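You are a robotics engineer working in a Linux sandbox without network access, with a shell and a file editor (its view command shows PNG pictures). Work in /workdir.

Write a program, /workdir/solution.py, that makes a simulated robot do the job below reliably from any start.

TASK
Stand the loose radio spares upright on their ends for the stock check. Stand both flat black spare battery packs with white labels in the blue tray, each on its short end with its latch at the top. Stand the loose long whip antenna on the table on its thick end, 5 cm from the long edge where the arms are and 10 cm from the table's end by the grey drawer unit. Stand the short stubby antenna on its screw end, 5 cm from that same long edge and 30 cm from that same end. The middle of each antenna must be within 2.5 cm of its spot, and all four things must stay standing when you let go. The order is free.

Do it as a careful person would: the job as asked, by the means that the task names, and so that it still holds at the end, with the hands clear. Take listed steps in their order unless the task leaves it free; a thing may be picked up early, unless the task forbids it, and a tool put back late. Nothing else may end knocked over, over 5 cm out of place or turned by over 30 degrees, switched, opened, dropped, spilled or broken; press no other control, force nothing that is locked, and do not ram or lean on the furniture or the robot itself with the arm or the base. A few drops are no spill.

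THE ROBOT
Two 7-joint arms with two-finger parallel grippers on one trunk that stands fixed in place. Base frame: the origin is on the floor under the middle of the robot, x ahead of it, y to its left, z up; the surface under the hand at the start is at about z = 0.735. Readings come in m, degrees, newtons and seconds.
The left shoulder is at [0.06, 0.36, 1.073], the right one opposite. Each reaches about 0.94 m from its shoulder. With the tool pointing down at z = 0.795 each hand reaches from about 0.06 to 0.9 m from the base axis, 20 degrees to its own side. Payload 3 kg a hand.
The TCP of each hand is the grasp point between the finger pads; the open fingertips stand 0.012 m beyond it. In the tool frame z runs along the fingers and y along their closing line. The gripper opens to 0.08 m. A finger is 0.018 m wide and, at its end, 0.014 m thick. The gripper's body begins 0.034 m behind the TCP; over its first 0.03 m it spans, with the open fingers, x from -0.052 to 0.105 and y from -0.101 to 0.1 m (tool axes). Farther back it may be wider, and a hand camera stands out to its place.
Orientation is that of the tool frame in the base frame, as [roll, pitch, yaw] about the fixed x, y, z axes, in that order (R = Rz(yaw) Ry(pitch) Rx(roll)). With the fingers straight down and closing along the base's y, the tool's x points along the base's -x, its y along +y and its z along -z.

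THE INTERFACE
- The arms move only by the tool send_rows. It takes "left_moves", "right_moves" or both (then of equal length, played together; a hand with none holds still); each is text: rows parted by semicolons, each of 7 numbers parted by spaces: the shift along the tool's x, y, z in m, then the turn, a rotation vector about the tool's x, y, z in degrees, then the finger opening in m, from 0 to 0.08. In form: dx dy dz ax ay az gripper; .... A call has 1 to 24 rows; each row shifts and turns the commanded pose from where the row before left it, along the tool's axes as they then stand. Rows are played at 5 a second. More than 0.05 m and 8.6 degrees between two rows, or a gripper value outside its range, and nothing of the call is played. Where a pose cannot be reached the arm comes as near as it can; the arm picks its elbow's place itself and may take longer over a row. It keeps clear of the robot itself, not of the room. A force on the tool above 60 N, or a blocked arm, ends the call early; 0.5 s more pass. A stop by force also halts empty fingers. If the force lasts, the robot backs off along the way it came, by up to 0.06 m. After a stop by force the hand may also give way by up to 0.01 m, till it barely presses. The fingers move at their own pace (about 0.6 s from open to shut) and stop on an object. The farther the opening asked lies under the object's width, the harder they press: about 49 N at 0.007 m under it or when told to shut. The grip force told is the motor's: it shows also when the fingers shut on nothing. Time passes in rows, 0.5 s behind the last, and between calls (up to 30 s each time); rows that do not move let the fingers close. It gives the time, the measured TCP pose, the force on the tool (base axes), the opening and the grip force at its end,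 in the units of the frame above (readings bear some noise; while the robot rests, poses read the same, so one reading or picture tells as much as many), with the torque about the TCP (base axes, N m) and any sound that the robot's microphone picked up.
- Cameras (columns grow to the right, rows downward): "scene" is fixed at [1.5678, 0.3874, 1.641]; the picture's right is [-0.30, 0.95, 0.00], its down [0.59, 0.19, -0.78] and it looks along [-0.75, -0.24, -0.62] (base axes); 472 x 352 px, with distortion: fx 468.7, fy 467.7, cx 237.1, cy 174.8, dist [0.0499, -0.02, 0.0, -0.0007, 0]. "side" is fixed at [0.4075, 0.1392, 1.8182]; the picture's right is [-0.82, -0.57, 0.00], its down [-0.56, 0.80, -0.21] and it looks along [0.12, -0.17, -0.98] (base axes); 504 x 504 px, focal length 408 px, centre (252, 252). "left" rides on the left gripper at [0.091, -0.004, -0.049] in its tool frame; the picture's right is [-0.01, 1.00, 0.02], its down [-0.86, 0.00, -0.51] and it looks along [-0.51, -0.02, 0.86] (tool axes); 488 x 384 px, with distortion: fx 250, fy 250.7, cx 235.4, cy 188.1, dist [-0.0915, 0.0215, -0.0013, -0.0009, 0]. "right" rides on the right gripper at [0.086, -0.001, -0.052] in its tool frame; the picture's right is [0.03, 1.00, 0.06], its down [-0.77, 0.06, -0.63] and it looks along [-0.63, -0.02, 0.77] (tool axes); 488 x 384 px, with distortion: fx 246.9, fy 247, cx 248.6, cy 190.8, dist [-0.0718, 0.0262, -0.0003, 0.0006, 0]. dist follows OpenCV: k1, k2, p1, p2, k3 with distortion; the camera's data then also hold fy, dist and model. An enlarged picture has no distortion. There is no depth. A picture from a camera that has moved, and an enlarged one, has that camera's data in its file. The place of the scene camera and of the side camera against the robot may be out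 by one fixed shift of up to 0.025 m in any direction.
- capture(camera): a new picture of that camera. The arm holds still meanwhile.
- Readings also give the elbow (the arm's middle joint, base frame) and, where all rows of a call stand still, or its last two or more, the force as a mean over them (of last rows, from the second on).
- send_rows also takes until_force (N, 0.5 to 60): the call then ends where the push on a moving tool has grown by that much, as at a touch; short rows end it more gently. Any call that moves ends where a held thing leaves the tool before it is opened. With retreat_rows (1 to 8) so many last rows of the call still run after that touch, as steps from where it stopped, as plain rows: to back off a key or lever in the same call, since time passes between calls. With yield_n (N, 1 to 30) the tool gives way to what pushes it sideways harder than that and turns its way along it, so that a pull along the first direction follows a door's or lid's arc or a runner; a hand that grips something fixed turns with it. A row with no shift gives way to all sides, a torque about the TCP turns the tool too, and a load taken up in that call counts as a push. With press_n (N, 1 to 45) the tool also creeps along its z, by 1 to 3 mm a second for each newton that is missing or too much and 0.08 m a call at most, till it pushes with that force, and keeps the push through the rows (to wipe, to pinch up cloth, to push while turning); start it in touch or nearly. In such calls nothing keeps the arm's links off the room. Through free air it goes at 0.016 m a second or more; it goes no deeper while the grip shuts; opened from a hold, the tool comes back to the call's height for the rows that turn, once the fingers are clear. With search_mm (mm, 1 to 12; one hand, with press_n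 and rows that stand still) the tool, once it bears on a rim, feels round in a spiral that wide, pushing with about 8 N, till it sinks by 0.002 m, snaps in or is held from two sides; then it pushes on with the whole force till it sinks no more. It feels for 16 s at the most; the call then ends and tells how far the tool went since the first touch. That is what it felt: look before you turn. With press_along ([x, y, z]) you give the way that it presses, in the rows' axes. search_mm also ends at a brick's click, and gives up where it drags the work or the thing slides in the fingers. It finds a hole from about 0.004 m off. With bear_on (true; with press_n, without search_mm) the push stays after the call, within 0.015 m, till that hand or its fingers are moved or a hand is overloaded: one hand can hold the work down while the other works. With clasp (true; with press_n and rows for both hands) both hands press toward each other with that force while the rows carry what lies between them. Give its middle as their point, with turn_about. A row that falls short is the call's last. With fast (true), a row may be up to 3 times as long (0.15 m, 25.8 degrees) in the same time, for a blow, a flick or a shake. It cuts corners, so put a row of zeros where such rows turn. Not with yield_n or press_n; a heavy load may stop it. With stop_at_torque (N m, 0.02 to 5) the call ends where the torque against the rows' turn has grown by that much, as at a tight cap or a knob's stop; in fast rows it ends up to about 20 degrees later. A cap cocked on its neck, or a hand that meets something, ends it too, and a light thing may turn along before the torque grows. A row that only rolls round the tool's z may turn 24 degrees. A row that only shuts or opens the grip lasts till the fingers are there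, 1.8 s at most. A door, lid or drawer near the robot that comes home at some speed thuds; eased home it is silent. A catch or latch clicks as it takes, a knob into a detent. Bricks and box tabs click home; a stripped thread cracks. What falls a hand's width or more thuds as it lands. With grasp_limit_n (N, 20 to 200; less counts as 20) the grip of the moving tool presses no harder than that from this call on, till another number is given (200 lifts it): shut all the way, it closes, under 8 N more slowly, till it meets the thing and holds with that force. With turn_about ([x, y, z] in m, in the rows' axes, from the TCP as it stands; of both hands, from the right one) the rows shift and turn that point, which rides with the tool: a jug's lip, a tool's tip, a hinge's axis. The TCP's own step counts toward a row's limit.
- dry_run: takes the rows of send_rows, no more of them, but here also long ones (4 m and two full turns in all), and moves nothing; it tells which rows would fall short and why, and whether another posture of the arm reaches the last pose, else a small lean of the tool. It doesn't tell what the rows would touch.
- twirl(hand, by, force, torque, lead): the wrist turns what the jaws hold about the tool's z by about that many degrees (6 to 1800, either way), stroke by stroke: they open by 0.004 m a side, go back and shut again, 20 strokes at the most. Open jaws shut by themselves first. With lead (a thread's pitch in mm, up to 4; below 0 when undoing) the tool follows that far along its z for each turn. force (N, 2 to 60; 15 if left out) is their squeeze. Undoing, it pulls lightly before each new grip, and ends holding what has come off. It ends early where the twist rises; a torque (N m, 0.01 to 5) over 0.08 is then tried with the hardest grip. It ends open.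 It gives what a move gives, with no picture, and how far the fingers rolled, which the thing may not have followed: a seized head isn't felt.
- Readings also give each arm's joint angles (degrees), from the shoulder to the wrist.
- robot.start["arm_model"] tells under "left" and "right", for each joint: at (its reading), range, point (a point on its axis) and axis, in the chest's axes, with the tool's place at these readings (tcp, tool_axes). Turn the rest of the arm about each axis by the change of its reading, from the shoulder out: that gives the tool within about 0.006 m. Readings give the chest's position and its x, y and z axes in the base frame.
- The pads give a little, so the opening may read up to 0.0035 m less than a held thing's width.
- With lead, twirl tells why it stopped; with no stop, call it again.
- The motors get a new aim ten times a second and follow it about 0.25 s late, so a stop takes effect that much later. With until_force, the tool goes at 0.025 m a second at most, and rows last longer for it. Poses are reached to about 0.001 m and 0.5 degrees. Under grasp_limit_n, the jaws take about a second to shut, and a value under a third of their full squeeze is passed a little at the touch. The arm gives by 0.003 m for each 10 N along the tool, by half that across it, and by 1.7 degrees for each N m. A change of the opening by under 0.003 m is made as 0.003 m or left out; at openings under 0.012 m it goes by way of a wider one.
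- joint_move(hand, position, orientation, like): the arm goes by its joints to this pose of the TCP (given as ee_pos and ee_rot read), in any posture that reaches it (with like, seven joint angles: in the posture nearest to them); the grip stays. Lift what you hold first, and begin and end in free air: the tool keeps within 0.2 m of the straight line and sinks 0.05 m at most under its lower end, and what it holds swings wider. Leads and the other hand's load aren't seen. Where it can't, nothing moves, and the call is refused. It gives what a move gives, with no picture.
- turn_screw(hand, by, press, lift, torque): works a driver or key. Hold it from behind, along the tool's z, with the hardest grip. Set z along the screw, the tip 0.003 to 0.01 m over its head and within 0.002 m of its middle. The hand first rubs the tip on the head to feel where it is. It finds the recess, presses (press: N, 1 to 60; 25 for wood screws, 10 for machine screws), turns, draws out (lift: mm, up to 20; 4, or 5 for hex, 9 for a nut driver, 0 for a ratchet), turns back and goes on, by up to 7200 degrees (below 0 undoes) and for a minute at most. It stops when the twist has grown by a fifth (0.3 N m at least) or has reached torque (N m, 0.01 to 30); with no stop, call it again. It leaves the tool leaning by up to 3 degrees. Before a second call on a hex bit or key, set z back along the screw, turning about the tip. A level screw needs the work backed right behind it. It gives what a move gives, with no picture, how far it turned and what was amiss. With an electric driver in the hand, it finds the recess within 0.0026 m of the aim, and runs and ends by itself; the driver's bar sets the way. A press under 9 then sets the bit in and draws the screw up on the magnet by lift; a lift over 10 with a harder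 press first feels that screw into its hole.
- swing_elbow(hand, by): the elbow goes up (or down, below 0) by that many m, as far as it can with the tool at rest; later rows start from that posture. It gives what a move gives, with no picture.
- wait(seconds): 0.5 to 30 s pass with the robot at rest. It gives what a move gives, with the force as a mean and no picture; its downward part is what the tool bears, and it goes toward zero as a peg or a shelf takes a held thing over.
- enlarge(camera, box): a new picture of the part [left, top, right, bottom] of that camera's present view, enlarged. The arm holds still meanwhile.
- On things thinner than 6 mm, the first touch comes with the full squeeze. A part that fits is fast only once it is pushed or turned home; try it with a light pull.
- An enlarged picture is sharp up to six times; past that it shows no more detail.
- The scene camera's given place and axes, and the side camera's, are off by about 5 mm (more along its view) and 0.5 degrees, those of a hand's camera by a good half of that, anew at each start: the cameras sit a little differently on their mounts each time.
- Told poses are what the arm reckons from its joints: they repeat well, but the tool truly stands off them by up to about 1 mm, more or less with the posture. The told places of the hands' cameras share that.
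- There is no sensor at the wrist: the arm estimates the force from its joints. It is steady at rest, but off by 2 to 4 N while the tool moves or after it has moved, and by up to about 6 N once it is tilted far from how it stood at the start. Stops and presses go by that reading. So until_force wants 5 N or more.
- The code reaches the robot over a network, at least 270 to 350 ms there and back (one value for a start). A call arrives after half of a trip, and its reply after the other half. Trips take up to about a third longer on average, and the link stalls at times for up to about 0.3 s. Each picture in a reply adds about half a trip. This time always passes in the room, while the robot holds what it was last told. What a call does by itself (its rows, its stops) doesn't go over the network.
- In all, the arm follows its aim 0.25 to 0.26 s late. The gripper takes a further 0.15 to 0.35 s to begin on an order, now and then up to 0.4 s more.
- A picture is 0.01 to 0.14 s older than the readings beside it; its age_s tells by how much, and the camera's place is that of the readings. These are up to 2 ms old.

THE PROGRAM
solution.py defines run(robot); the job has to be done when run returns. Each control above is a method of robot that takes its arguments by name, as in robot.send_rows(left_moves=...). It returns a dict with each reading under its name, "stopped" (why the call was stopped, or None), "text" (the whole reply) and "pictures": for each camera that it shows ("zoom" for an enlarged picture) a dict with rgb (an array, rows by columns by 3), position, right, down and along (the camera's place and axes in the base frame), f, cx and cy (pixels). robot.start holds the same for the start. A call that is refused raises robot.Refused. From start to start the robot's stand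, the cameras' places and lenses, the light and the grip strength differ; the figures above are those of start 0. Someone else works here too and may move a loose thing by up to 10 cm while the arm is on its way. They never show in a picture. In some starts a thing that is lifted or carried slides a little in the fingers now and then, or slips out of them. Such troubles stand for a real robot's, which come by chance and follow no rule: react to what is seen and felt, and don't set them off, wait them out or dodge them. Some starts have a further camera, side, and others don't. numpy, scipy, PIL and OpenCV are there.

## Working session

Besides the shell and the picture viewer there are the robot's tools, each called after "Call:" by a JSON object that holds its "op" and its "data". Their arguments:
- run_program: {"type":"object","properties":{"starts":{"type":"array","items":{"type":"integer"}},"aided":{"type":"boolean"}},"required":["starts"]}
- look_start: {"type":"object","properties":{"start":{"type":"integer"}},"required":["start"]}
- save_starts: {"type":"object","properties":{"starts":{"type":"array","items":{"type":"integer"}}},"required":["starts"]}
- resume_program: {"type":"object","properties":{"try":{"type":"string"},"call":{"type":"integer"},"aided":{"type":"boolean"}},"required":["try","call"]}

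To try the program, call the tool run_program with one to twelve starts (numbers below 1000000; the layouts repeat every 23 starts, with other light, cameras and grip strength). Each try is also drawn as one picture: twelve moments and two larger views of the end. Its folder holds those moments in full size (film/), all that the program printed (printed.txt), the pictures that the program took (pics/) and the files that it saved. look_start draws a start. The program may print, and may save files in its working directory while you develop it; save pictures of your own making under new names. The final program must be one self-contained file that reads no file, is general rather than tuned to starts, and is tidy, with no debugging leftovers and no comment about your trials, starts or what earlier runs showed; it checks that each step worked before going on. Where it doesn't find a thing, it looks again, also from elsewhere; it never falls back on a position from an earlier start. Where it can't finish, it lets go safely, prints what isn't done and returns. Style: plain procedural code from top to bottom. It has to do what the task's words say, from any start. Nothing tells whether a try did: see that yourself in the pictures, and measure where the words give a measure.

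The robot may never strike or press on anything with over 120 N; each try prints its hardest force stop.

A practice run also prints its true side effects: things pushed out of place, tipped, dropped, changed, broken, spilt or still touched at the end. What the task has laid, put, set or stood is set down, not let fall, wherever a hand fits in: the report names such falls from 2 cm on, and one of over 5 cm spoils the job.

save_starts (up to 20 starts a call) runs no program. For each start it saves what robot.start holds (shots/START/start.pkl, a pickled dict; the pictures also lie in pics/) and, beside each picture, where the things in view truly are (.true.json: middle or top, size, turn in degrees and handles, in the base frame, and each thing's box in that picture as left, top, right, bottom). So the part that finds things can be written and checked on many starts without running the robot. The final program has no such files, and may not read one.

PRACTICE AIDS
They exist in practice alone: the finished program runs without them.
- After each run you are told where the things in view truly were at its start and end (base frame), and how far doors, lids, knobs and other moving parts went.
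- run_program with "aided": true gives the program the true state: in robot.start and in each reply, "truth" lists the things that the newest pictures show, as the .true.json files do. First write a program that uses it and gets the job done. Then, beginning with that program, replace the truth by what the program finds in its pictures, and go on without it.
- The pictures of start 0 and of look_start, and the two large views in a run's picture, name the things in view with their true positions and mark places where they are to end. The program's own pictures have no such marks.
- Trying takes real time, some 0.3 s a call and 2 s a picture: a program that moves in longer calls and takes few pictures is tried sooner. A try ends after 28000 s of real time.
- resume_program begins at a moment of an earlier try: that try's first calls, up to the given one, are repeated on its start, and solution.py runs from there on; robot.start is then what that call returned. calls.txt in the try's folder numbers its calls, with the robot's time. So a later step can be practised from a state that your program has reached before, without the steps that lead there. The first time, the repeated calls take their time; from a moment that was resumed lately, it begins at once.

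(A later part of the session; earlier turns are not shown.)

View /workdir/dev/ends030.png

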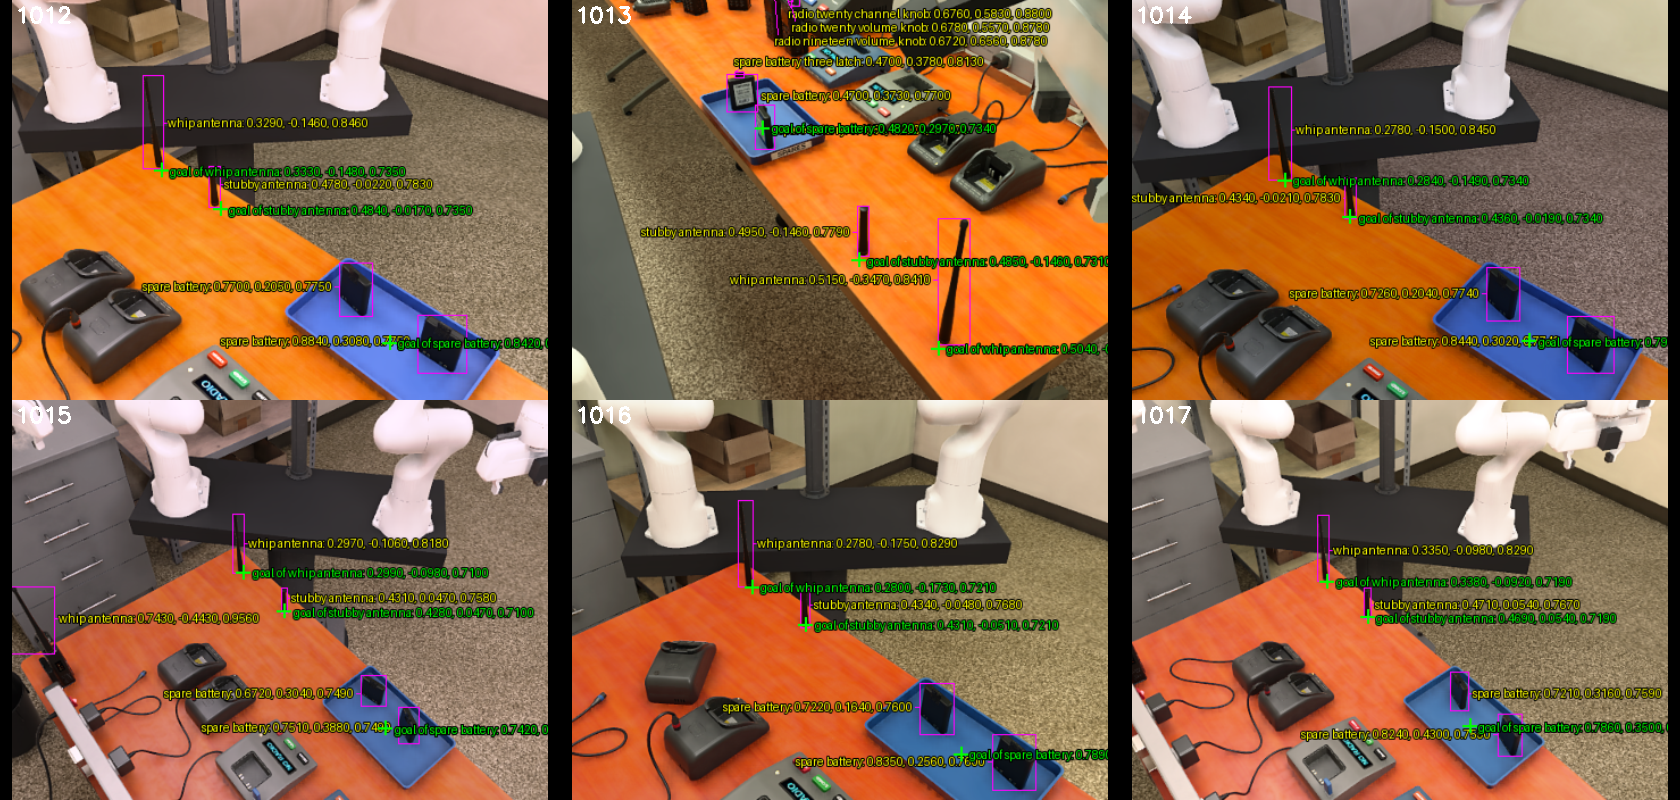

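View /workdir/dev/last.png

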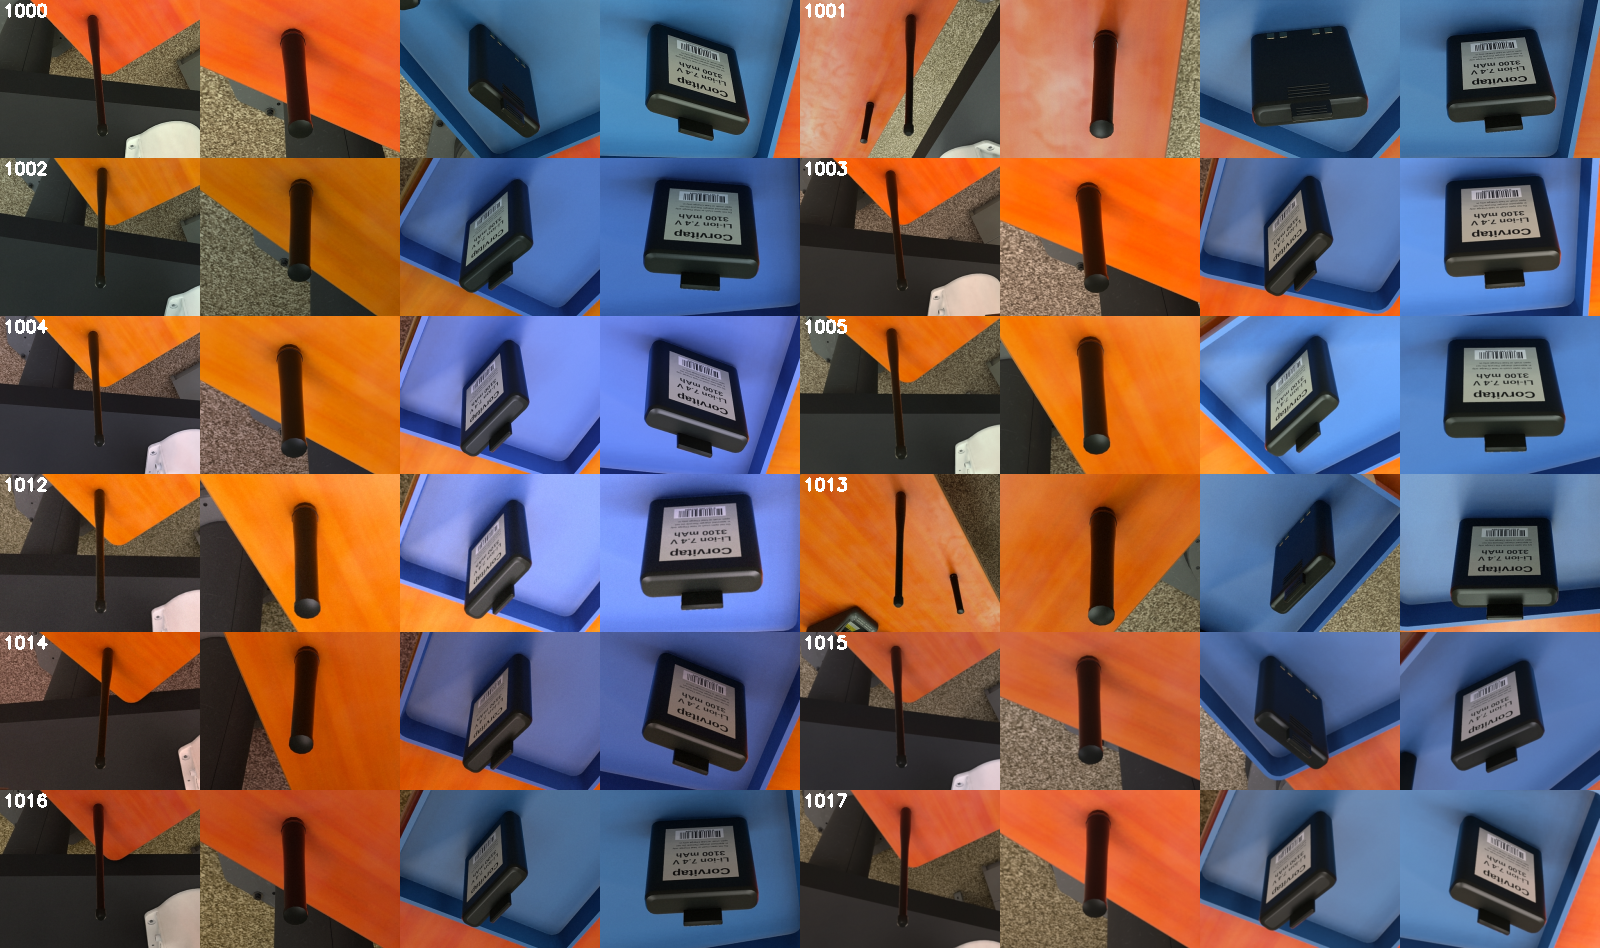

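```bash
cd /workdir && cat > /tmp/q.py <<'EOF'
import glob,os,cv2,numpy as np
d='runs/030_start1014'
f=sorted(glob.glob(d+'/pics/*_zoom.png'),key=lambda s:int(os.path.basename(s).split('_')[0]))
print(len(f)); f=f[6:]; ims=[]
for k in np.linspace(0,len(f)-1,50).round().astype(int):
    im=cv2.resize(cv2.imread(f[k]),(128,100),interpolation=cv2.INTER_AREA); cv2.putText(im,str(k+7),(2,12),0,0.4,(255,255,255),1); ims.append(im)
cv2.imwrite('dev/t.png',np.vstack([cv2.imread(d+'/film.png')[:600]]+[np.hstack(ims[k:k+10]) for k in range(0,50,10)]))
EOF
python3 /tmp/q.py; grep dry_run runs/030_start1014/calls.txt | awk '{printf "%s ",$2}'; echo; grep -ciE 'open\(|pickle|truth|harness|trial|debug' solution.py; cmp solution.py dev/final_candidate.py && echo unchanged
```

```text
97
81.8 113.9 151.9 205.5 248.5 282.2 335.1 376.6 431.9 519.9 555.1 645.5 742.8 784.0 
0
unchanged
```

View /workdir/dev/t.png

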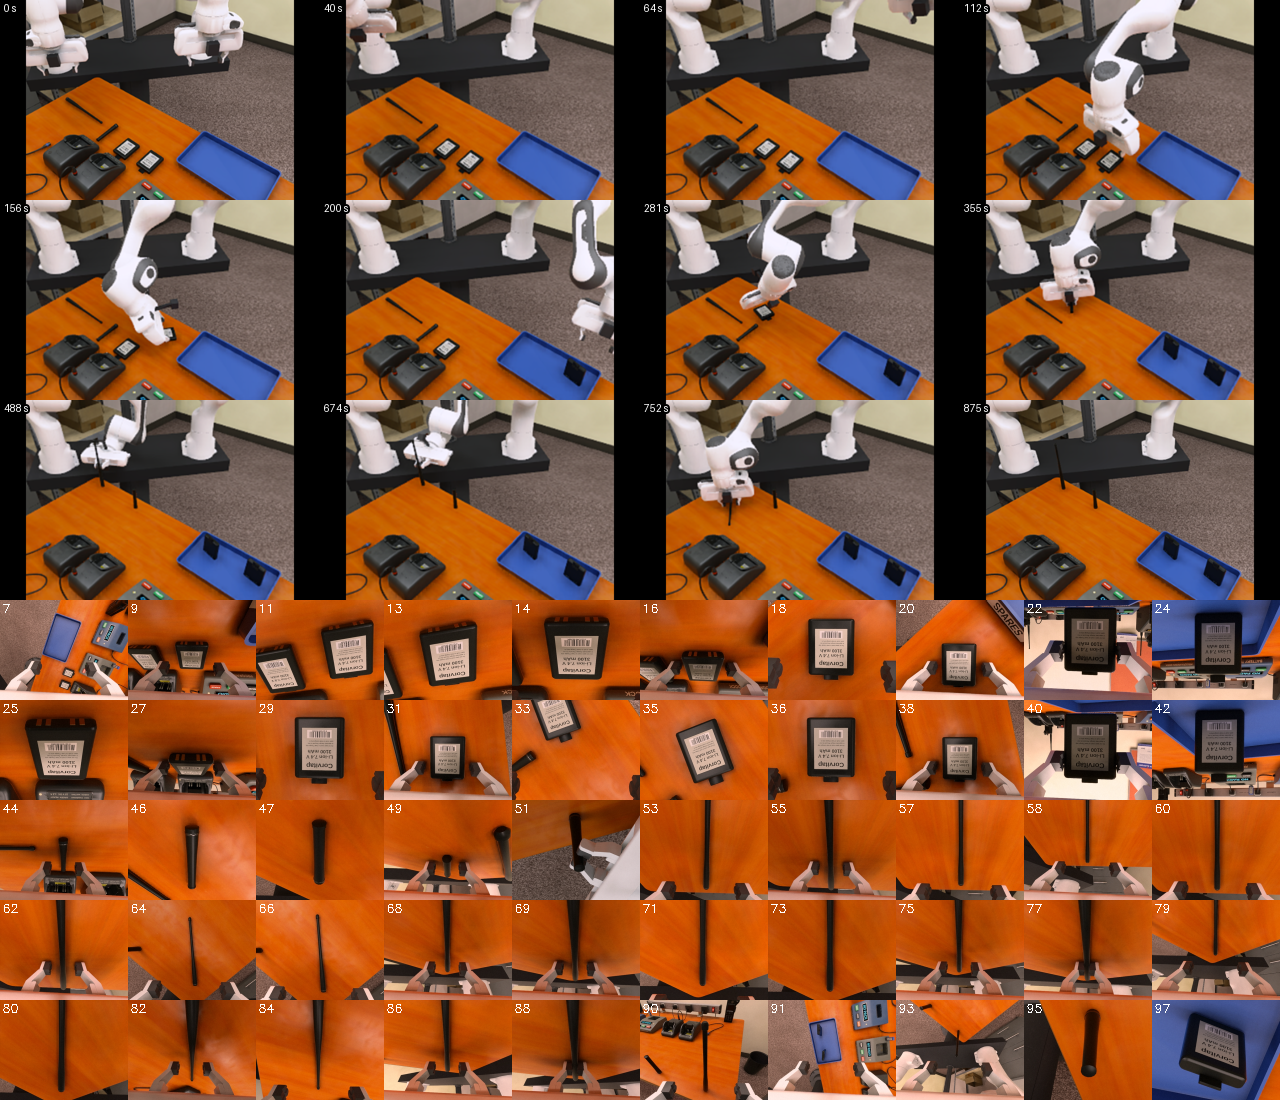

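```bash
cd /workdir && md5sum solution.py dev/final_candidate.py && wc -l solution.py && python3 -c "import ast;ast.parse(open('solution.py').read());print('parses')" && grep -nE "open\(|pickle|truth|imwrite|\.save\(|np\.load|debug|DEBUG" solution.py; echo ---; ls -dt */ | head; echo ---; find . -maxdepth 3 -name printed.txt -newer solution.py | sort
```

```text
36c6dec9f9ad5ad704edcbc25299f855  solution.py
36c6dec9f9ad5ad704edcbc25299f855  dev/final_candidate.py
1422 solution.py
parses
---
dev/
runs/
shots/
pics/
start0/
---
./runs/029_start1000/printed.txt
./runs/029_start1001/printed.txt
./runs/029_start1002/printed.txt
./runs/029_start1003/printed.txt
./runs/029_start1004/printed.txt
./runs/029_start1005/printed.txt
./runs/030_start1012/printed.txt
./runs/030_start1013/printed.txt
./runs/030_start1014/printed.txt
./runs/030_start1015/printed.txt
./runs/030_start1016/printed.txt
./runs/030_start1017/printed.txt
```

```bash
cd /workdir && for d in runs/029_start10* runs/030_start10*; do echo "== $d"; cat $d/printed.txt; done
```

```text
== runs/029_start1000
== runs/029_start1001
Lost the grip on the whip antenna.
== runs/029_start1002
== runs/029_start1003
Lost the grip on a battery pack.
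Lost the grip on a battery pack.
== runs/029_start1004
== runs/029_start1005
Lost the grip on a battery pack.
Lost the grip on a battery pack.
Lost the grip on a battery pack.
Lost the grip on a battery pack.
Lost the grip on the whip antenna.
Lost the grip on the whip antenna.
== runs/030_start1012
Lost the grip on a battery pack.
Lost the grip on a battery pack.
Lost the grip on the whip antenna.
== runs/030_start1013
== runs/030_start1014
Lost the grip on a battery pack.
Lost the grip on a battery pack.
Lost the grip on the whip antenna.
== runs/030_start1015
== runs/030_start1016
== runs/030_start1017
```

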